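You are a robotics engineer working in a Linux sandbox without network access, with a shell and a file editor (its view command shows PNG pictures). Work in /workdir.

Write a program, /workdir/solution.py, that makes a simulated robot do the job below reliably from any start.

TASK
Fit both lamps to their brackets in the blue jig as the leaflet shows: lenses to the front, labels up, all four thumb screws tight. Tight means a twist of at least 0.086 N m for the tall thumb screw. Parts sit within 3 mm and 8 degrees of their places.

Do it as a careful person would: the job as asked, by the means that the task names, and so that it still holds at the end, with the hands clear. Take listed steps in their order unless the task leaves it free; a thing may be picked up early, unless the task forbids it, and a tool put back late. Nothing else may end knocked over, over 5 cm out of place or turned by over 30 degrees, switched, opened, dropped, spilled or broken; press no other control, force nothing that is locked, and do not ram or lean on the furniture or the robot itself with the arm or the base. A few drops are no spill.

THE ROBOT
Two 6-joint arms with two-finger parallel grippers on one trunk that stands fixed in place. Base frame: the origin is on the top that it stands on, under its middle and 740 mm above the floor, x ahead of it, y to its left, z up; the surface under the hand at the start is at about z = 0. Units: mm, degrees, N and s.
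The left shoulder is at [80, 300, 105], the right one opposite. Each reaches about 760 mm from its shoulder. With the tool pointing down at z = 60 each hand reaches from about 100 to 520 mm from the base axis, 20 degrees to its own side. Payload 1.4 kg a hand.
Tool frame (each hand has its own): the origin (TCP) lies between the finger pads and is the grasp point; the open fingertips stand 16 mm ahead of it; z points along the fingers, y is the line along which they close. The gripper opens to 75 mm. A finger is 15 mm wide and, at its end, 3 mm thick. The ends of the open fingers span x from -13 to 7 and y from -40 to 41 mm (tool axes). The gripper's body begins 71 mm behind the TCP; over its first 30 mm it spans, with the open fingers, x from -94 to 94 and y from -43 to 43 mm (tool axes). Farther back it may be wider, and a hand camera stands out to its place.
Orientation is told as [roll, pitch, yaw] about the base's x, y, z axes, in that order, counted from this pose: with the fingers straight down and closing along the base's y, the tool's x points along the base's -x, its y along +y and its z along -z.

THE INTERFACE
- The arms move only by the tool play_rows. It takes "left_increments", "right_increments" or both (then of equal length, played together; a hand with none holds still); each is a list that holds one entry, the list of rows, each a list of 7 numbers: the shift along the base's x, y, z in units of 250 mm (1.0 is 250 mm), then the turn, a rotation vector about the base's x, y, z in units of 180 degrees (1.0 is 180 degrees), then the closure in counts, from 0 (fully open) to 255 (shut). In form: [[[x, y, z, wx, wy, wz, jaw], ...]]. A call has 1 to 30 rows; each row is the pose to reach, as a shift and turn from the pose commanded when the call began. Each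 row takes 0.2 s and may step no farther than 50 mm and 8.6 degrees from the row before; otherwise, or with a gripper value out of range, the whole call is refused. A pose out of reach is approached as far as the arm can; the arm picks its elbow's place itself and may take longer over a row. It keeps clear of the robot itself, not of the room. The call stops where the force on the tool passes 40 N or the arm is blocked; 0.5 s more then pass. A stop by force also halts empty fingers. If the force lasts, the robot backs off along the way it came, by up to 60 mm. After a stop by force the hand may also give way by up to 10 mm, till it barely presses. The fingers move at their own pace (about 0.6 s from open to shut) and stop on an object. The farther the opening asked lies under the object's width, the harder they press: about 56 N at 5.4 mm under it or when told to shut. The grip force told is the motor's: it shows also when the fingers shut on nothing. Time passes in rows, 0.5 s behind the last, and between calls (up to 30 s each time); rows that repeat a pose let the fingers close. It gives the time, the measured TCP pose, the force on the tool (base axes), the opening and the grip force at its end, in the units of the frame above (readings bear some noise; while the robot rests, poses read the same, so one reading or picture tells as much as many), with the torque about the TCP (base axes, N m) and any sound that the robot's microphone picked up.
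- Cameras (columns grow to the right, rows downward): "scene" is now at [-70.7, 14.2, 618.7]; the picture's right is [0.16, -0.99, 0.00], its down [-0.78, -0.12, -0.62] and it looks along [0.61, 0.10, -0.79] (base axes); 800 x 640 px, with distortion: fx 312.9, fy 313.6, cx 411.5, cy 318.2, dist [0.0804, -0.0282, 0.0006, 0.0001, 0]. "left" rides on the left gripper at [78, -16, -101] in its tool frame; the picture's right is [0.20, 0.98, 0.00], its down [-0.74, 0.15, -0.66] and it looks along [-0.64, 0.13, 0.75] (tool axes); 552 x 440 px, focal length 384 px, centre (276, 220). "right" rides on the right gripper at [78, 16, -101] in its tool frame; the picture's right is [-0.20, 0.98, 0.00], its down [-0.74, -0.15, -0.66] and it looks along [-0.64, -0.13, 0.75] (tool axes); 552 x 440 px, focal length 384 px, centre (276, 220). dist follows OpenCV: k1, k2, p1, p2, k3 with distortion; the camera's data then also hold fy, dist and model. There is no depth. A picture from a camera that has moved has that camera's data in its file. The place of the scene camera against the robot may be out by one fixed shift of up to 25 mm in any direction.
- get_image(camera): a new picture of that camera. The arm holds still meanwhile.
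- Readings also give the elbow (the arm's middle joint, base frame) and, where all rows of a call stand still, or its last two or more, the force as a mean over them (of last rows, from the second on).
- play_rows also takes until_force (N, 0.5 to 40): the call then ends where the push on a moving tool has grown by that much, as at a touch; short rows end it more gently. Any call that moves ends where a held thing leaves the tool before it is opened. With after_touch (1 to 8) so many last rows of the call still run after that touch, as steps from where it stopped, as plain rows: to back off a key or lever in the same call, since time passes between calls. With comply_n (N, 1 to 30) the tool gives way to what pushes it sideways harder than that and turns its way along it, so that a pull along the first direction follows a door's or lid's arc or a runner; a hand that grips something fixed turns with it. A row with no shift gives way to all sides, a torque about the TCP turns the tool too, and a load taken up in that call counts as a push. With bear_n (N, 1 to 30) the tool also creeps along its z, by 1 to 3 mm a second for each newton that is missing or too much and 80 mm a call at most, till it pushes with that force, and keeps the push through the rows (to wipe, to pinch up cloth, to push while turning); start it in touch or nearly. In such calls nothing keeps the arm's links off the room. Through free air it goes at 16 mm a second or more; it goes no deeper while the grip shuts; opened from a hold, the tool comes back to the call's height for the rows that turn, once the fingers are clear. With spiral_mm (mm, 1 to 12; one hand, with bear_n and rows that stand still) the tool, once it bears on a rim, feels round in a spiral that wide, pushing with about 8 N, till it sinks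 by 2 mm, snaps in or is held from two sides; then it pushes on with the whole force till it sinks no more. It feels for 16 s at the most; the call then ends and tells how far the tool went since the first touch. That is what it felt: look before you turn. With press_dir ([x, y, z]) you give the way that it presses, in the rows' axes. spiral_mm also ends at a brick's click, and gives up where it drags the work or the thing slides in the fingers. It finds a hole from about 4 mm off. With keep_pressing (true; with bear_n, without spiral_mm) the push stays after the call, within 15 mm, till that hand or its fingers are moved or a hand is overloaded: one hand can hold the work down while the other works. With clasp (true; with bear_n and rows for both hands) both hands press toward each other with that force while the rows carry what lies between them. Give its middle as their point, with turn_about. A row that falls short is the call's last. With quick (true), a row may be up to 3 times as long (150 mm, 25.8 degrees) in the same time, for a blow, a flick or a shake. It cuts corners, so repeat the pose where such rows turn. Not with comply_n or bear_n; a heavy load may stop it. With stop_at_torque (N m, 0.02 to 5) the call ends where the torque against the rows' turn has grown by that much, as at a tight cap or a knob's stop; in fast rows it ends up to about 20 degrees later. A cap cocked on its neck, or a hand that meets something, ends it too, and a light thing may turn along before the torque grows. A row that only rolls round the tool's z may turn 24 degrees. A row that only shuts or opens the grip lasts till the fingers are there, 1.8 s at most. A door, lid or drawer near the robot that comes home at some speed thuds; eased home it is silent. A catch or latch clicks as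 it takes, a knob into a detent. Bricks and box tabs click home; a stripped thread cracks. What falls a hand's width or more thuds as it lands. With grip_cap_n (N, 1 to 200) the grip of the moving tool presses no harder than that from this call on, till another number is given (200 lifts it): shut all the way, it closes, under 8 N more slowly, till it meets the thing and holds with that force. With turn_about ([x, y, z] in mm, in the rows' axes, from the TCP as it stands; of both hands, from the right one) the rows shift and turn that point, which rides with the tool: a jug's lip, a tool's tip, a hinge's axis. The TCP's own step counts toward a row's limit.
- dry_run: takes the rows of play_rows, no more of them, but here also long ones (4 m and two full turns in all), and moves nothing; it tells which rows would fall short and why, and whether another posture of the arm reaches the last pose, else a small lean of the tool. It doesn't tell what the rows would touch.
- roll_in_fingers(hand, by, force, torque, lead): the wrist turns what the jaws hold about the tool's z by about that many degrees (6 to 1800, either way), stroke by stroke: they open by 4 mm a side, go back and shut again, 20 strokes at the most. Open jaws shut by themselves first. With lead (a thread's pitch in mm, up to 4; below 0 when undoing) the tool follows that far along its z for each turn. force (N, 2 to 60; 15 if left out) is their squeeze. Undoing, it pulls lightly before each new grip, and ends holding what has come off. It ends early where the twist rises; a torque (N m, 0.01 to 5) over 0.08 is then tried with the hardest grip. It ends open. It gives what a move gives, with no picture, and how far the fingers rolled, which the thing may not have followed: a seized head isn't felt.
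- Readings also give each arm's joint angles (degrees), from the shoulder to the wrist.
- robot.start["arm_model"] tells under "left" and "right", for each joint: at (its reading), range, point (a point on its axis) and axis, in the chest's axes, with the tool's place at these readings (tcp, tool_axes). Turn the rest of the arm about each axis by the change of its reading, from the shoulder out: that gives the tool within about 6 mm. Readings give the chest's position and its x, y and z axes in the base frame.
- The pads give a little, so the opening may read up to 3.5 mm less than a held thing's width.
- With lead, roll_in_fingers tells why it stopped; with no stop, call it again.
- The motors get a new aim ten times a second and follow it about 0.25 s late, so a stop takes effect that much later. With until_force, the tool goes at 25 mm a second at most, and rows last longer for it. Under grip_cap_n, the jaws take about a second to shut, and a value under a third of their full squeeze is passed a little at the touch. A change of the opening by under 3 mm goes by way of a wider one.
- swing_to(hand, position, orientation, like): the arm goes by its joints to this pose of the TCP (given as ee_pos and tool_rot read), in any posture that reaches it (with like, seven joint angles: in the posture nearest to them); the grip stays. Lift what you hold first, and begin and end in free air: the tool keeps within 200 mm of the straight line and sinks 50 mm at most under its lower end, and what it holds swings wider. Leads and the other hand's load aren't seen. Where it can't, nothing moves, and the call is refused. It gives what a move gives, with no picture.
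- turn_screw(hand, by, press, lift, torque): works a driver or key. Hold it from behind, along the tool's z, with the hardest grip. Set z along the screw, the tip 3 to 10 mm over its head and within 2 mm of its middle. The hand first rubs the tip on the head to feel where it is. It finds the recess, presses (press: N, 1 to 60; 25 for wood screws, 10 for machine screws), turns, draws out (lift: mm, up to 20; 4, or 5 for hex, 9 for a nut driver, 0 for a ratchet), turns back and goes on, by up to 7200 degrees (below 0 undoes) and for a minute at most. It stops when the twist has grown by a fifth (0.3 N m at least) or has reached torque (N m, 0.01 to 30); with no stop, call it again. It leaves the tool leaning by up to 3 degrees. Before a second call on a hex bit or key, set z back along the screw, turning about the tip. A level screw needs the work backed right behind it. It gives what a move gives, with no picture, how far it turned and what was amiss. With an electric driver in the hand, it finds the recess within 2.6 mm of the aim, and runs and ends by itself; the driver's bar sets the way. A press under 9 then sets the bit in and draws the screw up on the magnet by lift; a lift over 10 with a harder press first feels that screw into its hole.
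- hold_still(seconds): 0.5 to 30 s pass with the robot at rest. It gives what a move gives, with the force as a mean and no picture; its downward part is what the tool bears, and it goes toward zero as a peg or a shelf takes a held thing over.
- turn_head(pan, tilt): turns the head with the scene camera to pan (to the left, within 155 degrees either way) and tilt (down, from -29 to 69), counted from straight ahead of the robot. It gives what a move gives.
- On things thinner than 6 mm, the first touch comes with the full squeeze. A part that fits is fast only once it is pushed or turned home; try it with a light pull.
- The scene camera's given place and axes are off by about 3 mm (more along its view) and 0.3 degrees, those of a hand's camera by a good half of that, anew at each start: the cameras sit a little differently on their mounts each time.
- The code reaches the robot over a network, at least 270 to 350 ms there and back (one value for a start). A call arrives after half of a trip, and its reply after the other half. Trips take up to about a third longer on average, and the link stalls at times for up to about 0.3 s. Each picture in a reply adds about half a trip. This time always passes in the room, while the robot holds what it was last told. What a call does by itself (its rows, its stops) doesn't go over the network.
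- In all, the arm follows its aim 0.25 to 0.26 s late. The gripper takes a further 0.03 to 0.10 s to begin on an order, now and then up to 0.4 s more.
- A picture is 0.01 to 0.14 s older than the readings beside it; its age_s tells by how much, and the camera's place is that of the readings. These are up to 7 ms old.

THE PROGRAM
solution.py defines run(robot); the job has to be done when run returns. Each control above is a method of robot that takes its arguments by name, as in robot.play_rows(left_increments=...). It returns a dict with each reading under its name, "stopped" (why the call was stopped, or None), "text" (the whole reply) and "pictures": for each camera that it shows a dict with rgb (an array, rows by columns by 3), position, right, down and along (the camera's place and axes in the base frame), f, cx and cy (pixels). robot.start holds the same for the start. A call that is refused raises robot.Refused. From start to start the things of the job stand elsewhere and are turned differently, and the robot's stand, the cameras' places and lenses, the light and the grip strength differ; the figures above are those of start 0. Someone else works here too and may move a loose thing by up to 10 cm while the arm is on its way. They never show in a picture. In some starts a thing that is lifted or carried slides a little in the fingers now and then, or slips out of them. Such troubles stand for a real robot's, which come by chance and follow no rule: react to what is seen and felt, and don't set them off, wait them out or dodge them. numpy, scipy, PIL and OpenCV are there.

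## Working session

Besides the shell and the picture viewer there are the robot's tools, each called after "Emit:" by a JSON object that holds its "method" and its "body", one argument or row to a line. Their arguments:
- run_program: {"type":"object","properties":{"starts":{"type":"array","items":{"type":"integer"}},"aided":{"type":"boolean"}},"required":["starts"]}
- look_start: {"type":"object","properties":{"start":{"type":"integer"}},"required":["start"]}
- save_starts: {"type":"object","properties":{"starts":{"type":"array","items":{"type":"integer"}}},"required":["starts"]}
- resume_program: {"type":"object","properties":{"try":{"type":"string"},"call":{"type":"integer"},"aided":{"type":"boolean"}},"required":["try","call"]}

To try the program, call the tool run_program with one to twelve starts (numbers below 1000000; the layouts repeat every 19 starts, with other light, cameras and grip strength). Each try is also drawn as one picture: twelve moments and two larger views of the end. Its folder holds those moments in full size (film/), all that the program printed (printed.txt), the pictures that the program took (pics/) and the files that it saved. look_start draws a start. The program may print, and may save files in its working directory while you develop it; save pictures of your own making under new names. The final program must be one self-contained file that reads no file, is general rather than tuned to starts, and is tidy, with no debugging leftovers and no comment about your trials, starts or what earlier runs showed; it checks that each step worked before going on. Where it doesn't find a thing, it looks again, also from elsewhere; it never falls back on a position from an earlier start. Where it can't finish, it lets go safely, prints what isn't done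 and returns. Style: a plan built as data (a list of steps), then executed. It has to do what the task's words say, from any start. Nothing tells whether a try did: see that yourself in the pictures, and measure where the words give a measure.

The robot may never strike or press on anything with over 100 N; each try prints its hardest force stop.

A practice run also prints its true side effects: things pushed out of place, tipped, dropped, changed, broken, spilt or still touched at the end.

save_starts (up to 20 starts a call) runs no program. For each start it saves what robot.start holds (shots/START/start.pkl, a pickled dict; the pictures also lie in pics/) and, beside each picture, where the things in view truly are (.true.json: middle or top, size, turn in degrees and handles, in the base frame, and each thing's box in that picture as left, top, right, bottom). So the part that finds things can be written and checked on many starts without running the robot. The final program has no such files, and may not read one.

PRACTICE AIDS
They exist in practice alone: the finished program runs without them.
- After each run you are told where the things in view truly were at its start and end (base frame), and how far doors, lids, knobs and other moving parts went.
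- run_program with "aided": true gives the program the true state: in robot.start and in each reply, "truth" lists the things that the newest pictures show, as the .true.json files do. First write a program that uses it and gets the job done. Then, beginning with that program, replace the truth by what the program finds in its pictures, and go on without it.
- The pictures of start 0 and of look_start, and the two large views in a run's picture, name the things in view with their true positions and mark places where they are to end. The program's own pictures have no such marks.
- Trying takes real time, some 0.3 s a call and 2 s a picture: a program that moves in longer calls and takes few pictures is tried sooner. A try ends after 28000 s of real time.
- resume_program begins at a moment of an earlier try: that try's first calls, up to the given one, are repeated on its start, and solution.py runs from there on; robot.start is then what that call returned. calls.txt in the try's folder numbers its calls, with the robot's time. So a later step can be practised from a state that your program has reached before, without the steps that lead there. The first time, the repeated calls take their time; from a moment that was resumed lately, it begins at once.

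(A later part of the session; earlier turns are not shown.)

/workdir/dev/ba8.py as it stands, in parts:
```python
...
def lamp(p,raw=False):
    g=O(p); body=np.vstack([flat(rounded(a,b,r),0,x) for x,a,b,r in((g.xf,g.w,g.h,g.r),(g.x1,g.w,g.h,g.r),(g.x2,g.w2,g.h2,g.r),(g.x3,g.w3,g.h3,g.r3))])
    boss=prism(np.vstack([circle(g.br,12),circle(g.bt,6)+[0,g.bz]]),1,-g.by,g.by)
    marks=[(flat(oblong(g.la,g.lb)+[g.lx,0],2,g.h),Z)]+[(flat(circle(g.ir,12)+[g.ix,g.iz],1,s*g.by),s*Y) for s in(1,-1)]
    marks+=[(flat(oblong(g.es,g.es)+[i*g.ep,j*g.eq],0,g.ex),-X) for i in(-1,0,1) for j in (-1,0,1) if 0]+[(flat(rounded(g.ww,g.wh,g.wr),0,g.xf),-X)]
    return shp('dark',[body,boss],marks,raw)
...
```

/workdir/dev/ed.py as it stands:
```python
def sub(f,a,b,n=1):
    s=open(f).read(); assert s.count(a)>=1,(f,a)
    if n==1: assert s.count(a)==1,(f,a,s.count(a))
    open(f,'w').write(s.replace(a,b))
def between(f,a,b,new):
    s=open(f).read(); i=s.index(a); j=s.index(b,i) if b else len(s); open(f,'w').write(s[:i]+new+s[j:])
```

Emit:
{"method": "run_program", "body": {
  "starts": [38,39,40,41,42,43,44,45,46,48,49,51],
  "aided": true
}}

```text
start 38: the program ran to its end; ended at 1425 s after 522 calls; force stops 0; side effects: wb lamp0 is still touched; wb screw0r is still touched; picture: runs/031_start38/film.png
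truly, at the start (base frame, mm): steel lamp bracket middle [269.0, 204.0, 28.0], turned 89.0 degrees; taped spot lamp middle [413.0, 151.0, 33.0], turned -68.0 degrees; steel lamp bracket middle [202.0, 192.0, 28.0], turned -62.0 degrees; taped spot lamp middle [409.0, 263.0, 33.0], turned -115.0 degrees; tall thumb screw middle [250.0, -267.0, 17.0], turned -76.0 degrees; tall thumb screw middle [237.0, -218.0, 17.0], turned -76.0 degrees; tall thumb screw middle [225.0, -170.0, 17.0], turned -76.0 degrees; tall thumb screw middle [212.0, -121.0, 17.0], turned -76.0 degrees; screw holder middle [231.0, -194.0, 8.0], turned -76.0 degrees; leaflet middle [611.0, 16.0, 133.0], turned -92.0 degrees
truly, at the end (base frame, mm): steel lamp bracket middle [436.0, 20.0, 91.0], turned 90.0 degrees; taped spot lamp middle [443.0, 20.0, 109.0], turned -90.0 degrees; steel lamp bracket middle [299.0, 20.0, 91.0], turned -89.0 degrees; taped spot lamp middle [305.0, 21.0, 108.0], turned -89.0 degrees; tall thumb screw middle [250.0, -267.0, 17.0], turned -76.0 degrees; tall thumb screw middle [436.0, -21.0, 109.0], turned 0.0 degrees; tall thumb screw middle [299.0, 59.0, 108.0], turned 1.0 degrees; tall thumb screw middle [437.0, 60.0, 109.0], turned 0.0 degrees; leaflet middle [611.0, 16.0, 133.0], turned -92.0 degrees; screw holder middle [231.0, -194.0, 8.0], turned -76.0 degrees
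Could not fit and tighten the rear lamp's right screw: the fingers lost the screw's head.
Could not fit and tighten the rear lamp's right screw: the fingers lost the screw's head.
Could not fit and tighten the rear lamp's right screw: the fingers lost the screw's head.
[522 1424s] GAVE UP 8

start 39: the program ran to its end; ended at 350 s after 148 calls; force stops 0; side effects: none; picture: runs/031_start39/film.png
truly, at the start (base frame, mm): steel lamp bracket middle [174.0, 80.0, 28.0], turned -2.0 degrees; taped spot lamp middle [375.0, 135.0, 33.0], turned -95.0 degrees; steel lamp bracket middle [206.0, 197.0, 28.0], turned 155.0 degrees; taped spot lamp middle [386.0, 246.0, 33.0], turned -120.0 degrees; tall thumb screw middle [183.0, -221.0, 17.0], turned -127.0 degrees; tall thumb screw middle [214.0, -181.0, 17.0], turned -127.0 degrees; tall thumb screw middle [244.0, -141.0, 17.0], turned -127.0 degrees; tall thumb screw middle [274.0, -101.0, 17.0], turned -127.0 degrees; screw holder middle [229.0, -161.0, 8.0], turned -127.0 degrees; leaflet middle [622.0, 123.0, 133.0], turned -91.0 degrees
truly, at the end (base frame, mm): steel lamp bracket middle [435.0, 20.0, 90.0], turned 90.0 degrees; taped spot lamp middle [474.0, 150.0, 27.0], turned -86.0 degrees; steel lamp bracket middle [299.0, 20.0, 90.0], turned -90.0 degrees; taped spot lamp middle [441.0, 20.0, 108.0], turned -90.0 degrees; tall thumb screw middle [183.0, -221.0, 17.0], turned -127.0 degrees; tall thumb screw middle [214.0, -181.0, 17.0], turned -127.0 degrees; tall thumb screw middle [244.0, -141.0, 17.0], turned -127.0 degrees; tall thumb screw middle [274.0, -101.0, 17.0], turned -127.0 degrees; scrap tray middle [357.0, -765.0, 18.0], turned -87.0 degrees; frosted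 lens middle [367.0, -920.0, 7.0], turned -90.0 degrees; screw holder middle [229.0, -161.0, 8.0], turned -127.0 degrees
Could not put a lamp into the rear bracket: the part is not where it was seen.
Could not put a lamp into the front bracket: no such part is in sight.
Could not put a lamp into the front bracket: no such part is in sight.
Could not put a lamp into the front bracket: no such part is in sight.
[148 349s] GAVE UP 5

start 40: the program ran to its end; ended at 1710 s after 594 calls; force stops 0; side effects: wb lamp0 is still touched; picture: runs/031_start40/film.png
truly, at the start (base frame, mm): steel lamp bracket middle [198.0, -2.0, 28.0], turned -76.0 degrees; taped spot lamp middle [375.0, 105.0, 33.0], turned -104.0 degrees; steel lamp bracket middle [171.0, 203.0, 28.0], turned -35.0 degrees; taped spot lamp middle [417.0, 205.0, 33.0], turned -132.0 degrees; tall thumb screw middle [392.0, -382.0, 17.0], turned -60.0 degrees; tall thumb screw middle [367.0, -339.0, 17.0], turned -60.0 degrees; tall thumb screw middle [342.0, -296.0, 17.0], turned -60.0 degrees; tall thumb screw middle [316.0, -252.0, 17.0], turned -60.0 degrees; screw holder middle [354.0, -317.0, 8.0], turned -60.0 degrees; leaflet middle [597.0, -113.0, 133.0], turned -92.0 degrees
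truly, at the end (base frame, mm): steel lamp bracket middle [435.0, -79.0, 91.0], turned -90.0 degrees; taped spot lamp middle [440.0, -79.0, 108.0], turned -90.0 degrees; steel lamp bracket middle [299.0, -80.0, 90.0], turned 90.0 degrees; taped spot lamp middle [305.0, -80.0, 108.0], turned -90.0 degrees; tall thumb screw middle [391.0, -382.0, 17.0], turned -60.0 degrees; tall thumb screw middle [432.0, -178.0, 7.0], turned -78.0 degrees; tall thumb screw middle [299.0, -42.0, 108.0], turned 180.0 degrees; tall thumb screw middle [434.0, -39.0, 108.0], turned -1.0 degrees; leaflet middle [597.0, -113.0, 133.0], turned -92.0 degrees; screw holder middle [354.0, -317.0, 8.0], turned -60.0 degrees
Could not fit and tighten the rear lamp's right screw: the right hand was stopped in row 6 (right hand): the held thing left the tool; the commanded pose is now the measured one.
Could not fit and tighten the rear lamp's right screw: the fingers lost the screw's head.
Could not fit and tighten the rear lamp's right screw: the screw is no longer in the lamp.
[594 1710s] GAVE UP 8

start 41: the program ran to its end; ended at 1592 s after 557 calls; force stops 0; side effects: wb lamp1 is still touched; wb screw1l is still touched; picture: runs/031_start41/film.png
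truly, at the start (base frame, mm): steel lamp bracket middle [215.0, 160.0, 28.0], turned -132.0 degrees; taped spot lamp middle [437.0, 205.0, 33.0], turned -105.0 degrees; steel lamp bracket middle [284.0, 314.0, 28.0], turned -116.0 degrees; taped spot lamp middle [418.0, 313.0, 33.0], turned -86.0 degrees; tall thumb screw middle [389.0, -329.0, 17.0], turned -68.0 degrees; tall thumb screw middle [370.0, -283.0, 17.0], turned -68.0 degrees; tall thumb screw middle [351.0, -237.0, 17.0], turned -68.0 degrees; tall thumb screw middle [332.0, -190.0, 17.0], turned -68.0 degrees; screw holder middle [361.0, -260.0, 8.0], turned -68.0 degrees; leaflet middle [600.0, -6.0, 133.0], turned -87.0 degrees
truly, at the end (base frame, mm): steel lamp bracket middle [299.0, 20.0, 90.0], turned -90.0 degrees; taped spot lamp middle [441.0, 20.0, 108.0], turned -90.0 degrees; steel lamp bracket middle [435.0, 20.0, 90.0], turned -90.0 degrees; taped spot lamp middle [305.0, 19.0, 108.0], turned -90.0 degrees; tall thumb screw middle [389.0, -329.0, 17.0], turned -68.0 degrees; tall thumb screw middle [370.0, -283.0, 17.0], turned -68.0 degrees; tall thumb screw middle [293.0, 76.0, 106.0], turned -178.0 degrees; tall thumb screw middle [435.0, 60.0, 108.0], turned 0.0 degrees; leaflet middle [600.0, -6.0, 133.0], turned -87.0 degrees; screw holder middle [361.0, -260.0, 8.0], turned -68.0 degrees
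Could not fit and tighten the front lamp's left screw: the screw does not take in its thread.
Could not fit and tighten the front lamp's left screw: the screw does not take in its thread.
Could not fit and tighten the front lamp's left screw: the screw does not take in its thread.
[557 1592s] GAVE UP 7

start 42: the program ran to its end; ended at 1070 s after 397 calls; force stops 0; side effects: wb screw1l is still touched; picture: runs/031_start42/film.png
truly, at the start (base frame, mm): steel lamp bracket middle [240.0, 125.0, 28.0], turned 41.0 degrees; taped spot lamp middle [436.0, 147.0, 33.0], turned -64.0 degrees; steel lamp bracket middle [256.0, 314.0, 28.0], turned -98.0 degrees; taped spot lamp middle [348.0, 274.0, 33.0], turned -78.0 degrees; tall thumb screw middle [415.0, -260.0, 17.0], turned -78.0 degrees; tall thumb screw middle [405.0, -211.0, 17.0], turned -78.0 degrees; tall thumb screw middle [394.0, -162.0, 17.0], turned -78.0 degrees; tall thumb screw middle [383.0, -113.0, 17.0], turned -78.0 degrees; screw holder middle [399.0, -186.0, 8.0], turned -78.0 degrees; leaflet middle [604.0, 60.0, 133.0], turned -87.0 degrees
truly, at the end (base frame, mm): steel lamp bracket middle [435.0, 20.0, 90.0], turned 90.0 degrees; taped spot lamp middle [441.0, 21.0, 108.0], turned -90.0 degrees; steel lamp bracket middle [299.0, 20.0, 90.0], turned -89.0 degrees; taped spot lamp middle [306.0, 20.0, 102.0], turned -86.0 degrees; tall thumb screw middle [415.0, -260.0, 17.0], turned -78.0 degrees; tall thumb screw middle [405.0, -211.0, 17.0], turned -78.0 degrees; tall thumb screw middle [302.0, 108.0, 111.0], turned 180.0 degrees; tall thumb screw middle [435.0, 60.0, 108.0], turned -180.0 degrees; screw holder middle [400.0, -186.0, 8.0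], turned -78.0 degrees; leaflet middle [604.0, 60.0, 133.0], turned -87.0 degrees
Could not fit and tighten the front lamp's left screw: the right hand does not rest on the lamp.
Could not fit and tighten the front lamp's left screw: the right hand does not rest on the lamp.
Could not fit and tighten the front lamp's left screw: the right hand does not rest on the lamp.
[397 1070s] GAVE UP 7

start 43: the program ran to its end; ended at 1550 s after 531 calls; force stops 0; side effects: wb lamp1 is still touched; wb screw1l is still touched; picture: runs/031_start43/film.png
truly, at the start (base frame, mm): steel lamp bracket middle [211.0, 163.0, 28.0], turned 8.0 degrees; taped spot lamp middle [444.0, 203.0, 33.0], turned -117.0 degrees; steel lamp bracket middle [345.0, 175.0, 28.0], turned -104.0 degrees; taped spot lamp middle [334.0, 284.0, 33.0], turned -86.0 degrees; tall thumb screw middle [170.0, -226.0, 17.0], turned -100.0 degrees; tall thumb screw middle [179.0, -176.0, 17.0], turned -100.0 degrees; tall thumb screw middle [188.0, -127.0, 17.0], turned -100.0 degrees; tall thumb screw middle [196.0, -78.0, 17.0], turned -100.0 degrees; leaflet middle [615.0, 145.0, 133.0], turned -85.0 degrees; screw holder middle [183.0, -152.0, 8.0], turned -100.0 degrees
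truly, at the end (base frame, mm): steel lamp bracket middle [299.0, 19.0, 90.0], turned 90.0 degrees; taped spot lamp middle [441.0, 21.0, 108.0], turned -90.0 degrees; steel lamp bracket middle [435.0, 20.0, 90.0], turned -90.0 degrees; taped spot lamp middle [305.0, 19.0, 108.0], turned -90.0 degrees; tall thumb screw middle [170.0, -227.0, 17.0], turned -100.0 degrees; tall thumb screw middle [179.0, -178.0, 17.0], turned -100.0 degrees; tall thumb screw middle [294.0, 74.0, 107.0], turned 1.0 degrees; tall thumb screw middle [435.0, 61.0, 108.0], turned 180.0 degrees; screw holder middle [183.0, -153.0, 8.0], turned -100.0 degrees; leaflet middle [615.0, 145.0, 133.0], turned -85.0 degrees
Could not fit and tighten the front lamp's left screw: the screw does not take in its thread.
Could not fit and tighten the front lamp's left screw: the screw does not take in its thread.
Could not fit and tighten the front lamp's left screw: the screw does not take in its thread.
[531 1549s] GAVE UP 7

start 44: the program ran to its end; ended at 1690 s after 540 calls; force stops 0; side effects: wb screw0r is still touched; wb lamp1 is still touched; picture: runs/031_start44/film.png
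truly, at the start (base frame, mm): steel lamp bracket middle [204.0, 114.0, 28.0], turned -30.0 degrees; taped spot lamp middle [398.0, 157.0, 33.0], turned -49.0 degrees; steel lamp bracket middle [295.0, 261.0, 28.0], turned -60.0 degrees; taped spot lamp middle [433.0, 304.0, 33.0], turned -97.0 degrees; tall thumb screw middle [204.0, -250.0, 17.0], turned -74.0 degrees; tall thumb screw middle [190.0, -202.0, 17.0], turned -74.0 degrees; tall thumb screw middle [177.0, -154.0, 17.0], turned -74.0 degrees; tall thumb screw middle [380.0, -156.0, 9.0], turned -161.0 degrees; leaflet middle [616.0, 135.0, 133.0], turned -92.0 degrees; screw holder middle [183.0, -178.0, 8.0], turned -74.0 degrees
truly, at the end (base frame, mm): steel lamp bracket middle [435.0, 20.0, 90.0], turned 90.0 degrees; taped spot lamp middle [441.0, 21.0, 108.0], turned -90.0 degrees; steel lamp bracket middle [299.0, 19.0, 90.0], turned -90.0 degrees; taped spot lamp middle [305.0, 19.0, 108.0], turned -90.0 degrees; tall thumb screw middle [204.0, -250.0, 17.0], turned -74.0 degrees; tall thumb screw middle [295.0, 77.0, 104.0], turned -178.0 degrees; tall thumb screw middle [435.0, 59.0, 108.0], turned -180.0 degrees; tall thumb screw middle [380.0, -156.0, 9.0], turned -161.0 degrees; screw holder middle [183.0, -178.0, 8.0], turned -74.0 degrees; leaflet middle [616.0, 135.0, 133.0], turned -92.0 degrees
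Could not put a lamp into the front bracket: the fingers do not get around the part.
Could not fit and tighten the front lamp's left screw: the screw does not take in its thread.
Could not fit and tighten the front lamp's left screw: the screw does not take in its thread.
Could not fit and tighten the front lamp's left screw: the screw does not take in its thread.
[540 1690s] GAVE UP 7

start 45: the program ran to its end; ended at 1552 s after 554 calls; force stops 0; side effects: wb lamp0 is still touched; wb screw0r is still touched; picture: runs/031_start45/film.png
truly, at the start (base frame, mm): steel lamp bracket middle [280.0, 137.0, 28.0], turned -82.0 degrees; taped spot lamp middle [366.0, 134.0, 33.0], turned -82.0 degrees; steel lamp bracket middle [228.0, 299.0, 28.0], turned -110.0 degrees; taped spot lamp middle [358.0, 233.0, 33.0], turned -62.0 degrees; tall thumb screw middle [172.0, -169.0, 17.0], turned -98.0 degrees; tall thumb screw middle [179.0, -120.0, 17.0], turned -98.0 degrees; tall thumb screw middle [186.0, -70.0, 17.0], turned -98.0 degrees; tall thumb screw middle [315.0, -77.0, 9.0], turned -73.0 degrees; screw holder middle [182.0, -95.0, 8.0], turned -98.0 degrees; leaflet middle [619.0, -7.0, 133.0], turned -94.0 degrees
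truly, at the end (base frame, mm): steel lamp bracket middle [435.0, 20.0, 90.0], turned -90.0 degrees; taped spot lamp middle [442.0, 21.0, 108.0], turned -90.0 degrees; steel lamp bracket middle [299.0, 20.0, 90.0], turned -90.0 degrees; taped spot lamp middle [305.0, 20.0, 108.0], turned -90.0 degrees; tall thumb screw middle [172.0, -170.0, 17.0], turned -98.0 degrees; tall thumb screw middle [436.0, -21.0, 108.0], turned 180.0 degrees; tall thumb screw middle [299.0, 58.0, 108.0], turned 0.0 degrees; tall thumb screw middle [436.0, 61.0, 108.0], turned 180.0 degrees; leaflet middle [619.0, -7.0, 133.0], turned -94.0 degrees; screw holder middle [182.0, -96.0, 8.0], turned -98.0 degrees
Could not fit and tighten the front lamp's left screw: the fingers lost the screw's head.
Could not fit and tighten the rear lamp's right screw: the fingers lost the screw's head.
Could not fit and tighten the rear lamp's right screw: the fingers lost the screw's head.
Could not fit and tighten the rear lamp's right screw: the fingers lost the screw's head.
[554 1551s] GAVE UP 8

start 46: the program ran to its end; ended at 1577 s after 521 calls; force stops 0; side effects: wb lamp1 is still touched; wb screw1l is still touched; picture: runs/031_start46/film.png
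truly, at the start (base frame, mm): steel lamp bracket middle [177.0, 112.0, 28.0], turned -80.0 degrees; taped spot lamp middle [368.0, 187.0, 33.0], turned -107.0 degrees; steel lamp bracket middle [216.0, 238.0, 28.0], turned 58.0 degrees; taped spot lamp middle [492.0, 317.0, 33.0], turned -61.0 degrees; tall thumb screw middle [233.0, -244.0, 17.0], turned -56.0 degrees; tall thumb screw middle [205.0, -203.0, 17.0], turned -56.0 degrees; tall thumb screw middle [177.0, -162.0, 17.0], turned -56.0 degrees; tall thumb screw middle [149.0, -120.0, 17.0], turned -56.0 degrees; screw holder middle [191.0, -182.0, 8.0], turned -56.0 degrees; leaflet middle [599.0, -50.0, 133.0], turned -92.0 degrees
truly, at the end (base frame, mm): steel lamp bracket middle [435.0, 20.0, 90.0], turned -90.0 degrees; taped spot lamp middle [441.0, 20.0, 108.0], turned -90.0 degrees; steel lamp bracket middle [299.0, 19.0, 91.0], turned 90.0 degrees; taped spot lamp middle [305.0, 19.0, 108.0], turned -90.0 degrees; tall thumb screw middle [233.0, -244.0, 17.0], turned -56.0 degrees; tall thumb screw middle [205.0, -203.0, 17.0], turned -56.0 degrees; tall thumb screw middle [293.0, 74.0, 106.0], turned 180.0 degrees; tall thumb screw middle [435.0, 60.0, 108.0], turned 0.0 degrees; screw holder middle [191.0, -182.0, 8.0], turned -56.0 degrees; leaflet middle [599.0, -50.0, 133.0], turned -92.0 degrees
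Could not fit and tighten the front lamp's left screw: the screw does not take in its thread.
Could not fit and tighten the front lamp's left screw: the screw does not take in its thread.
Could not fit and tighten the front lamp's left screw: the screw does not take in its thread.
[521 1577s] GAVE UP 7

start 48: the program ran to its end; ended at 940 s after 355 calls; force stops 0; side effects: none; picture: runs/031_start48/film.png
truly, at the start (base frame, mm): steel lamp bracket middle [187.0, 137.0, 28.0], turned 8.0 degrees; taped spot lamp middle [387.0, 174.0, 33.0], turned -115.0 degrees; steel lamp bracket middle [163.0, 222.0, 28.0], turned -70.0 degrees; taped spot lamp middle [350.0, 268.0, 33.0], turned -92.0 degrees; tall thumb screw middle [257.0, -251.0, 17.0], turned -110.0 degrees; tall thumb screw middle [274.0, -204.0, 17.0], turned -110.0 degrees; tall thumb screw middle [291.0, -157.0, 17.0], turned -110.0 degrees; tall thumb screw middle [394.0, -139.0, 9.0], turned -22.0 degrees; screw holder middle [282.0, -180.0, 8.0], turned -110.0 degrees; leaflet middle [586.0, 119.0, 133.0], turned -81.0 degrees
truly, at the end (base frame, mm): steel lamp bracket middle [435.0, 20.0, 90.0], turned 90.0 degrees; taped spot lamp middle [441.0, 21.0, 108.0], turned -90.0 degrees; steel lamp bracket middle [299.0, 20.0, 90.0], turned -90.0 degrees; taped spot lamp middle [305.0, 20.0, 108.0], turned -90.0 degrees; tall thumb screw middle [257.0, -251.0, 17.0], turned -110.0 degrees; tall thumb screw middle [435.0, 60.0, 108.0], turned 178.0 degrees; tall thumb screw middle [291.0, -157.0, 17.0], turned -110.0 degrees; tall thumb screw middle [175.0, 3.0, 10.0], turned -148.0 degrees; screw holder middle [283.0, -181.0, 8.0], turned -110.0 degrees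; scrap tray middle [357.0, -765.0, 18.0], turned -87.0 degrees; round reflector middle [277.0, -920.0, 9.0], turned -90.0 degrees; frosted lens middle [367.0, -920.0, 7.0], turned -90.0 degrees; leaflet middle [586.0, 119.0, 133.0], turned -81.0 degrees
Could not fit and tighten the front lamp's left screw: the left hand was stopped in row 11 (left hand): the held thing left the tool; the commanded pose is now the measured one.
Could not fit and tighten the front lamp's left screw: the fingers did not close on the part.
Could not fit and tighten the front lamp's left screw: the screw is not where it was seen.
[355 940s] GAVE UP 7

start 49: the program ran to its end; ended at 105 s after 48 calls; force stops 0; side effects: none; picture: runs/031_start49/film.png
truly, at the start (base frame, mm): steel lamp bracket middle [175.0, 233.0, 28.0], turned -64.0 degrees; taped spot lamp middle [387.0, 261.0, 33.0], turned -95.0 degrees; steel lamp bracket middle [204.0, 377.0, 28.0], turned -66.0 degrees; taped spot lamp middle [464.0, 387.0, 33.0], turned -55.0 degrees; tall thumb screw middle [204.0, -105.0, 17.0], turned -59.0 degrees; tall thumb screw middle [178.0, -62.0, 17.0], turned -59.0 degrees; tall thumb screw middle [153.0, -18.0, 17.0], turned -59.0 degrees; tall thumb screw middle [336.0, -32.0, 9.0], turned 169.0 degrees; leaflet middle [625.0, 191.0, 133.0], turned -92.0 degrees; screw holder middle [166.0, -40.0, 8.0], turned -59.0 degrees
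truly, at the end (base frame, mm): steel lamp bracket middle [175.0, 233.0, 28.0], turned -64.0 degrees; taped spot lamp middle [387.0, 261.0, 33.0], turned -95.0 degrees; steel lamp bracket middle [204.0, 377.0, 28.0], turned -66.0 degrees; taped spot lamp middle [464.0, 387.0, 33.0], turned -55.0 degrees; tall thumb screw middle [204.0, -105.0, 17.0], turned -59.0 degrees; tall thumb screw middle [178.0, -62.0, 17.0], turned -59.0 degrees; tall thumb screw middle [153.0, -18.0, 17.0], turned -59.0 degrees; tall thumb screw middle [336.0, -32.0, 9.0], turned 169.0 degrees; scrap tray middle [357.0, -665.0, 18.0], turned -87.0 degrees; round reflector middle [277.0, -820.0, 9.0], turned -90.0 degrees; frosted lens middle [367.0, -820.0, 7.0], turned -90.0 degrees; white tray middle [57.0, 845.0, 13.0], turned -90.0 degrees
Could not put a bracket into the rear nest: the left hand cannot reach there.
Could not put a bracket into the rear nest: the left hand cannot reach there.
Could not put a bracket into the rear nest: the left hand cannot reach there.
[48 104s] GAVE UP 2

start 51: the program ran to its end; ended at 418 s after 163 calls; force stops 0; side effects: none; picture: runs/031_start51/film.png
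truly, at the start (base frame, mm): steel lamp bracket middle [280.0, 270.0, 28.0], turned 129.0 degrees; taped spot lamp middle [456.0, 299.0, 33.0], turned -67.0 degrees; steel lamp bracket middle [292.0, 445.0, 28.0], turned -92.0 degrees; taped spot lamp middle [393.0, 428.0, 33.0], turned -62.0 degrees; tall thumb screw middle [204.0, -128.0, 17.0], turned -58.0 degrees; tall thumb screw middle [178.0, -86.0, 17.0], turned -58.0 degrees; tall thumb screw middle [151.0, -43.0, 17.0], turned -58.0 degrees; tall thumb screw middle [124.0, -1.0, 17.0], turned -58.0 degrees; leaflet middle [617.0, 89.0, 133.0], turned -89.0 degrees; screw holder middle [164.0, -64.0, 8.0], turned -58.0 degrees; scrap tray middle [357.0, -665.0, 18.0], turned -87.0 degrees
truly, at the end (base frame, mm): steel lamp bracket middle [299.0, 120.0, 90.0], turned 90.0 degrees; taped spot lamp middle [457.0, 299.0, 33.0], turned -68.0 degrees; steel lamp bracket middle [435.0, 120.0, 90.0], turned -90.0 degrees; taped spot lamp middle [393.0, 428.0, 33.0], turned -62.0 degrees; tall thumb screw middle [204.0, -128.0, 17.0], turned -58.0 degrees; tall thumb screw middle [178.0, -86.0, 17.0], turned -58.0 degrees; tall thumb screw middle [151.0, -43.0, 17.0], turned -58.0 degrees; tall thumb screw middle [124.0, -1.0, 17.0], turned -58.0 degrees; scrap tray middle [357.0, -665.0, 18.0], turned -87.0 degrees; leaflet middle [617.0, 89.0, 133.0], turned -89.0 degrees; round reflector middle [277.0, -820.0, 9.0], turned -90.0 degrees; frosted lens middle [367.0, -820.0, 7.0], turned -90.0 degrees
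Could not put a lamp into the rear bracket: the fingers do not get around the part.
Could not put a lamp into the rear bracket: the fingers do not get around the part.
Could not put a lamp into the rear bracket: the fingers do not get around the part.
[163 418s] GAVE UP 4
```

```bash
cd /workdir
grep -h "STOPPED" runs/031*/log.txt | cut -d' ' -f3- | sed 's/[0-9.]\+/N/g' | sort | uniq -c; grep -h -E "STROKE|PRINT|=====|THREAD|GRIPPED|HELD|PICKED" runs/031_start38/log.txt | sed -n '7,200p' | cut -c1-260
```

```text
      1 STOPPED play_rows: stopped in row N (left hand): the held thing left the tool; the commanded pose is now the measured one
    168 STOPPED play_rows: stopped in row N (left hand): the torque grew by the amount asked; the commanded pose is now the measured one
      1 STOPPED play_rows: stopped in row N (right hand): the held thing left the tool; the commanded pose is now the measured one
[158 391s] ===== 6 fit and tighten the rear lamp's left screw
[173 424s] PICKED [-5.46 -0.65 11.75] 19.2 56.3 [ 205.37 -120.34   61.14] [('screw', [212, -122, 51], -76.0, 0)]
[180 455s] HELD [ -5.55 -14.44  89.27] [2.5, 1.1, 14.4]
[191 488s] THREAD True (0, 0) [ 0.62 -1.32  5.25] [('bracket', [435, 22, 92], 90.0, 2), ('lamp', [441, 22, 108], -90.0, 90), ('screw', [435, 64, 108], 0.0, 90)]
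[193 495s] STROKE False 81 out 3.3 [ 1.13 -1.21  1.92] spin -51 twist 0.261 19.2 helper [-12.11 -12.55  90.66] 
[195 502s] STROKE False 163 out 3.1 [ 2.26 -2.2   0.99] spin -52 twist 0.193 19.2 helper [-11.83 -13.47  89.86] 
[197 510s] STROKE False 245 out 3.0 [ 2.37 -1.97  0.08] spin -52 twist 0.213 19.2 helper [-12.14 -13.78  89.99] 
[207 536s] GRIPPED [  2.93 -18.86  66.45] 47.4 [-1.9, -0.5, 4.9] [('bracket', [435, 21, 91], 90.0, 1), ('lamp', [441, 21, 108], -89.0, 91), ('screw', [435, 62, 108], -179.0, 90)]
[210 543s] STROKE True 264 out 2.8 [0.28 0.33 0.44] spin 11 twist -0.112 19.2 helper [  3.36 -18.62  68.12] [('bracket', [435, 20, 92], 89.0, 1), ('lamp', [442, 21, 108], -90.0, 91), ('screw', [435, 62, 108], -180.0, 90)]
[213 554s] STROKE False 344 out 2.8 [ 2.38 -2.43  0.09] spin -51 twist 0.178 19.3 helper [  2.23 -19.19  66.11] 
[216 560s] STROKE True 358 out 2.6 [ 1.88  0.48 -0.63] spin 16 twist -0.200 19.6 helper [  2.97 -18.24  68.26] [('bracket', [435, 20, 90], 91.0, 1), ('lamp', [442, 21, 108], -90.0, 91), ('screw', [435, 62, 108], 0.0, 90)]
[220 571s] STROKE True 437 out 2.6 [ 4.72 -4.74 -1.77] spin -49 twist 0.200 19.4 helper [  2.18 -18.16  67.73] [('bracket', [435, 21, 91], 90.0, 2), ('lamp', [441, 21, 108], -89.0, 90), ('screw', [435, 62, 108], 1.0, 90)]
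[224 580s] STROKE True 451 out 2.4 [ 0.19  0.03 -0.48] spin 16 twist -0.078 19.4 helper [  2.18 -18.85  67.83] [('bracket', [435, 20, 91], 89.0, 0), ('lamp', [441, 21, 108], -90.0, 90), ('screw', [435, 61, 108], 0.0, 90)]
[228 591s] STROKE True 527 out 2.4 [ 5.96 -4.38 -1.09] spin -46 twist -0.271 19.4 helper [  2.19 -18.35  67.89] [('bracket', [435, 20, 91], 90.0, 1), ('lamp', [441, 21, 108], -90.0, 90), ('screw', [435, 62, 108], -1.0, 90)]
[232 601s] STROKE True 545 out 2.3 [ 1.02  0.71 -0.18] spin 12 twist -0.143 19.3 helper [  1.99 -18.86  67.88] [('bracket', [435, 20, 91], 89.0, 1), ('lamp', [441, 20, 108], -90.0, 90), ('screw', [436, 61, 108], -12.0, 90)]
[235 612s] STROKE False 625 out 2.2 [ 2.01 -1.56 -0.29] spin -50 twist 0.188 19.4 helper [  1.26 -19.01  66.2 ] 
[238 618s] STROKE True 639 out 2.1 [ 2.88  0.26 -1.21] spin 15 twist -0.141 19.3 helper [  2.2  -18.76  68.35] [('bracket', [435, 20, 90], 90.0, 0), ('lamp', [441, 20, 108], -90.0, 90), ('screw', [435, 61, 108], 180.0, 90)]
[242 626s] STROKE True 660 out 2.1 [0.18 0.15 0.09] spin 10 twist -0.172 19.8 helper [  2.01 -18.26  68.14] [('bracket', [435, 21, 92], 90.0, 1), ('lamp', [441, 21, 108], -90.0, 89), ('screw', [435, 62, 108], 180.0, 90)]
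[246 635s] STROKE True 688 out 2.0 [ 2.92 -0.81 -0.63] spin 2 twist -0.111 19.3 helper [  2.   -18.34  68.15] [('bracket', [435, 21, 91], 90.0, 1), ('lamp', [441, 21, 108], -90.0, 90), ('screw', [435, 61, 109], 179.0, 90)]
[250 643s] STROKE True 697 out 2.0 [ 3.18  0.52 -1.24] spin 20 twist -0.118 19.3 helper [  1.72 -18.64  68.29] [('bracket', [435, 20, 90], 91.0, 0), ('lamp', [441, 21, 109], -90.0, 89), ('screw', [435, 61, 109], 179.0, 89)]
[254 651s] STROKE True 728 out 1.9 [ 4.86 -1.26 -1.9 ] spin -0 twist -0.089 19.3 helper [  0.94 -18.55  68.45] [('bracket', [435, 20, 91], 90.0, 2), ('lamp', [440, 21, 109], -90.0, 89), ('screw', [434, 61, 109], 177.0, 90)]
[258 660s] STROKE True 742 out 1.9 [ 2.36 -0.34 -1.03] spin 16 twist -0.220 19.4 helper [  1.55 -19.43  68.7 ] [('bracket', [435, 20, 90], 90.0, 0), ('lamp', [441, 20, 109], -90.0, 88), ('screw', [435, 61, 109], 121.0, 89)]
[262 668s] STROKE True 764 out 1.9 [ 5.87 -1.44 -2.47] spin 8 twist -0.110 19.7 helper [  0.47 -18.63  69.06] [('bracket', [434, 21, 91], 90.0, 2), ('lamp', [440, 21, 109], -90.0, 88), ('screw', [434, 61, 110], 2.0, 89)]
[266 676s] STROKE True 777 out 1.8 [ 5.57  0.93 -2.7 ] spin 17 twist -0.211 19.3 helper [  0.48 -18.54  68.73] [('bracket', [435, 20, 90], 91.0, 0), ('lamp', [441, 20, 109], -90.0, 88), ('screw', [435, 61, 109], 0.0, 90)]
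[270 684s] STROKE True 796 out 1.8 [ 5.12 -0.34 -1.34] spin 11 twist -0.079 19.6 helper [  0.19 -17.75  68.9 ] [('bracket', [434, 21, 91], 90.0, 2), ('lamp', [440, 22, 109], -90.0, 88), ('screw', [434, 62, 109], 0.0, 90)]
[274 692s] STROKE True 813 out 1.8 [ 1.55 -2.11  0.23] spin 13 twist 0.019 19.2 helper [ -1.   -17.97  68.97] [('bracket', [434, 21, 93], 89.0, 2), ('lamp', [439, 21, 109], -90.0, 87), ('screw', [433, 61, 109], 0.0, 90)]
[278 700s] STROKE True 832 out 1.7 [ 4.39 -0.95 -1.31] spin 11 twist -0.050 19.7 helper [ -0.49 -17.87  69.02] [('bracket', [434, 21, 91], 90.0, 1), ('lamp', [440, 21, 110], -90.0, 87), ('screw', [434, 61, 109], 0.0, 90)]
[282 708s] STROKE True 844 out 1.7 [ 5.08 -0.74 -1.72] spin 18 twist -0.191 19.3 helper [ -0.37 -18.37  69.38] [('bracket', [434, 21, 91], 90.0, 1), ('lamp', [440, 21, 110], -90.0, 86), ('screw', [434, 61, 109], 0.0, 90)]
[286 717s] STROKE True 870 out 1.7 [ 5.87 -2.84 -2.37] spin 4 twist 0.023 19.4 helper [ -1.47 -18.18  69.29] [('bracket', [434, 21, 91], 90.0, 4), ('lamp', [439, 21, 110], -90.0, 86), ('screw', [433, 61, 110], 0.0, 90)]
[290 725s] STROKE True 883 out 1.6 [ 4.73 -0.53 -1.71] spin 18 twist -0.111 19.3 helper [ -0.55 -18.86  69.53] [('bracket', [434, 20, 91], 90.0, 1), ('lamp', [440, 21, 110], -90.0, 86), ('screw', [434, 61, 110], 0.0, 89)]
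[294 733s] STROKE True 908 out 1.6 [ 5.37 -2.64 -1.99] spin 5 twist -0.129 19.4 helper [ -1.95 -18.17  69.44] [('bracket', [434, 21, 91], 90.0, 4), ('lamp', [439, 21, 110], -90.0, 86), ('screw', [433, 61, 110], -1.0, 90)]
[304 751s] ===== 7 fit and tighten the front lamp's left screw
[321 792s] PICKED [-3.86  0.33 12.67] 19.1 56.0 [ 216.56 -170.63   53.29] [('screw', [225, -171, 45], -74.0, 3)]
[328 822s] HELD [ -4.85 -13.36  91.41] [1.8, 0.3, 12.0]
[338 857s] THREAD False (0, 0) [-0.35 -1.16 19.94] [('bracket', [299, 20, 90], -90.0, 0), ('lamp', [305, 20, 108], -90.0, 90), ('screw', [296, 75, 106], -179.0, 91)]
[351 901s] THREAD True (-1.2, 0) [1.67 0.42 3.38] [('bracket', [299, 19, 91], -90.0, 0), ('lamp', [305, 19, 108], -89.0, 90), ('screw', [298, 60, 108], -179.0, 90)]
[353 909s] STROKE False 82 out 3.3 [0.55 0.64 4.58] spin -37 twist 0.141 19.6 helper [ -4.94 -14.06  91.3 ] 
[355 917s] STROKE False 163 out 3.1 [0.58 1.1  3.99] spin -36 twist 0.109 19.3 helper [ -4.62 -13.23  92.37] 
[357 925s] STROKE False 245 out 3.0 [0.37 1.09 2.71] spin -37 twist 0.139 19.3 helper [ -4.84 -13.55  91.79] 
[366 948s] GRIPPED [  2.64 -19.58  65.34] 53.8 [-0.7, 0.3, 4.9] [('bracket', [298, 22, 94], -90.0, 5), ('lamp', [303, 24, 110], -90.0, 87), ('screw', [297, 65, 109], 178.0, 91)]
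[369 957s] STROKE False 327 out 2.8 [1.18 1.1  2.57] spin -37 twist 0.092 19.6 helper [  2.62 -20.22  63.78] [('bracket', [298, 22, 93], -90.0, 4), ('lamp', [304, 23, 109], -90.0, 88), ('screw', [297, 64, 109], -180.0, 90)]
[371 966s] STROKE False 408 out 2.7 [1.79 0.53 2.63] spin -37 twist 0.110 19.2 helper [  2.61 -20.42  63.59] 
[373 975s] STROKE False 490 out 2.5 [1.22 0.66 1.92] spin -37 twist 0.162 19.4 helper [  2.71 -20.42  63.49] 
[375 984s] STROKE False 572 out 2.3 [1.01 0.92 2.21] spin -37 twist 0.123 19.2 helper [  2.71 -20.52  63.39] 
[378 993s] STROKE False 654 out 2.2 [1.12 0.98 2.01] spin -37 twist 0.104 19.6 helper [  2.71 -20.42  63.38] [('bracket', [298, 22, 93], -90.0, 4), ('lamp', [304, 23, 109], -90.0, 88), ('screw', [298, 63, 109], -180.0, 90)]
[380 1002s] STROKE False 735 out 2.0 [1.09 1.74 2.34] spin -37 twist 0.192 19.2 helper [  2.71 -20.52  63.29] 
[382 1010s] STROKE False 818 out 1.9 [2.22 0.59 1.69] spin -37 twist 0.089 19.3 helper [  3.1  -20.81  63.3 ] 
[384 1019s] STROKE False 899 out 1.7 [1.39 0.87 1.65] spin -37 twist 0.129 19.6 helper [  3.2  -20.71  63.19] 
[387 1028s] STROKE False 981 out 1.6 [1.44 0.82 1.32] spin -37 twist 0.161 19.3 helper [  4.   -21.    63.38] [('bracket', [299, 22, 92], -90.0, 3), ('lamp', [305, 22, 108], -89.0, 90), ('screw', [298, 62, 108], 0.0, 90)]
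[389 1037s] STROKE False 1062 out 1.4 [2.89 0.41 1.45] spin -36 twist 0.125 19.3 helper [  2.71 -21.2   64.  ] 
[391 1046s] STROKE False 1144 out 1.2 [1.56 1.36 1.37] spin -37 twist 0.131 19.4 helper [  2.71 -21.1   63.99] 
[393 1054s] STROKE False 1226 out 1.1 [1.31 1.2  1.38] spin -37 twist 0.161 19.2 helper [  2.61 -21.21  63.99] 
[396 1063s] STROKE False 1307 out 0.9 [1.96 0.69 1.32] spin -37 twist 0.158 19.3 helper [  2.62 -21.32  63.89] [('bracket', [299, 22, 92], -90.0, 2), ('lamp', [305, 22, 108], -89.0, 91), ('screw', [299, 61, 108], 1.0, 90)]
[398 1072s] STROKE False 1389 out 0.8 [1.8  0.87 1.34] spin -36 twist 0.198 19.4 helper [  2.52 -21.42  63.89] 
[400 1081s] STROKE False 1470 out 0.7 [1.37 1.3  1.61] spin -37 twist 0.129 19.3 helper [  2.52 -21.43  63.89] 
[402 1089s] STROKE False 1552 out 0.7 [1.56 1.03 1.19] spin -37 twist 0.149 19.3 helper [  2.42 -21.72  63.89] 
[405 1098s] STROKE False 1634 out 0.7 [1.65 1.   0.91] spin -36 twist 0.138 19.4 helper [  2.32 -21.93  64.  ] [('bracket', [299, 21, 91], -90.0, 1), ('lamp', [305, 22, 108], -89.0, 91), ('screw', [299, 60, 108], -22.0, 90)]
[407 1107s] STROKE False 1716 out 0.7 [0.72 1.49 0.43] spin -37 twist 0.151 19.2 helper [  2.22 -22.13  64.  ] 
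[409 1117s] STROKE False 1797 out 0.7 [ 1.37  0.71 -0.24] spin -36 twist 0.293 19.4 helper [  2.11 -22.54  64.01] 
[412 1123s] STROKE True 1812 out 0.7 [-1.67 -1.84  0.68] spin 30 twist -0.151 19.3 helper [  2.74 -22.31  65.17] [('bracket', [299, 20, 91], -89.0, 1), ('lamp', [305, 21, 108], -89.0, 90), ('screw', [299, 59, 108], 2.0, 90)]
[416 1131s] STROKE True 1817 out 0.7 [-1.99 -1.94  1.19] spin 40 twist -0.271 19.6 helper [  2.34 -22.62  64.96] [('bracket', [299, 20, 91], -89.0, 0), ('lamp', [305, 21, 108], -89.0, 90), ('screw', [299, 59, 108], 2.0, 90)]
[420 1139s] STROKE True 1829 out 0.7 [-1.71 -1.22  0.73] spin 33 twist -0.277 19.3 helper [  2.16 -22.62  64.83] [('bracket', [299, 20, 91], -89.0, 0), ('lamp', [305, 20, 108], -89.0, 90), ('screw', [299, 58, 108], 1.0, 90)]
[430 1159s] ===== 8 fit and tighten the rear lamp's right screw
[444 1194s] PICKED [-3.92 -0.13 12.64] 19.4 55.7 [ 225.7  -218.6    57.31] [('screw', [236, -219, 53], -76.0, 1)]
[450 1222s] HELD [-12.42  17.71  90.92] [0.1, 1.5, 9.3]
[460 1254s] THREAD True (0, 0) [-0.35  1.52  2.75] [('bracket', [435, 20, 90], 90.0, 0), ('lamp', [441, 19, 108], -89.0, 90), ('screw', [436, -22, 108], 1.0, 90), ('screw', [435, 59, 108], 1.0, 90)]
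[461 1259s] STROKE None 0 out 3.3 [-3.8  -6.14  9.31] spin 45 twist -0.113 0.0 helper [-12.83  18.14  91.04] 
[461 1259s] PRINT Could not fit and tighten the rear lamp's right screw: the fingers lost the screw's head.
[483 1321s] GRIPPED [ 4.4  20.38 67.47] 47.8 [3.2, -0.1, 5.2] [('bracket', [436, 20, 91], 90.0, 2), ('lamp', [443, 20, 109], -90.0, 93), ('screw', [437, -21, 109], 0.0, 90), ('screw', [437, 60, 109], 0.0, 90)]
[489 1336s] STROKE None 0 out 3.3 [-3.79 -3.74  9.51] spin 44 twist -0.157 0.0 helper [ 4.31 20.49 67.46] 
[489 1336s] PRINT Could not fit and tighten the rear lamp's right screw: the fingers lost the screw's head.
[513 1400s] GRIPPED [ 4.26 18.21 67.93] 47.8 [2.1, -1.3, 5.6] [('bracket', [436, 20, 91], 90.0, 1), ('lamp', [443, 20, 109], -90.0, 93), ('screw', [436, -22, 109], 0.0, 90), ('screw', [437, 60, 110], -1.0, 90)]
[520 1420s] STROKE False 82 out 3.3 [ 0.07 -0.31  5.62] spin -37 twist 0.042 19.2 helper [ 4.17 18.51 67.72] 
[522 1424s] STROKE None 82 out 3.1 [-5.51 -3.45 10.28] spin 45 twist -0.086 0.0 helper [ 4.06 18.62 67.73] [('bracket', [436, 20, 91], 90.0, 1), ('lamp', [443, 20, 109], -90.0, 93), ('screw', [436, -21, 109], 0.0, 90), ('screw', [437, 60, 109], 0.0, 90)]
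[522 1424s] PRINT Could not fit and tighten the rear lamp's right screw: the fingers lost the screw's head.
```

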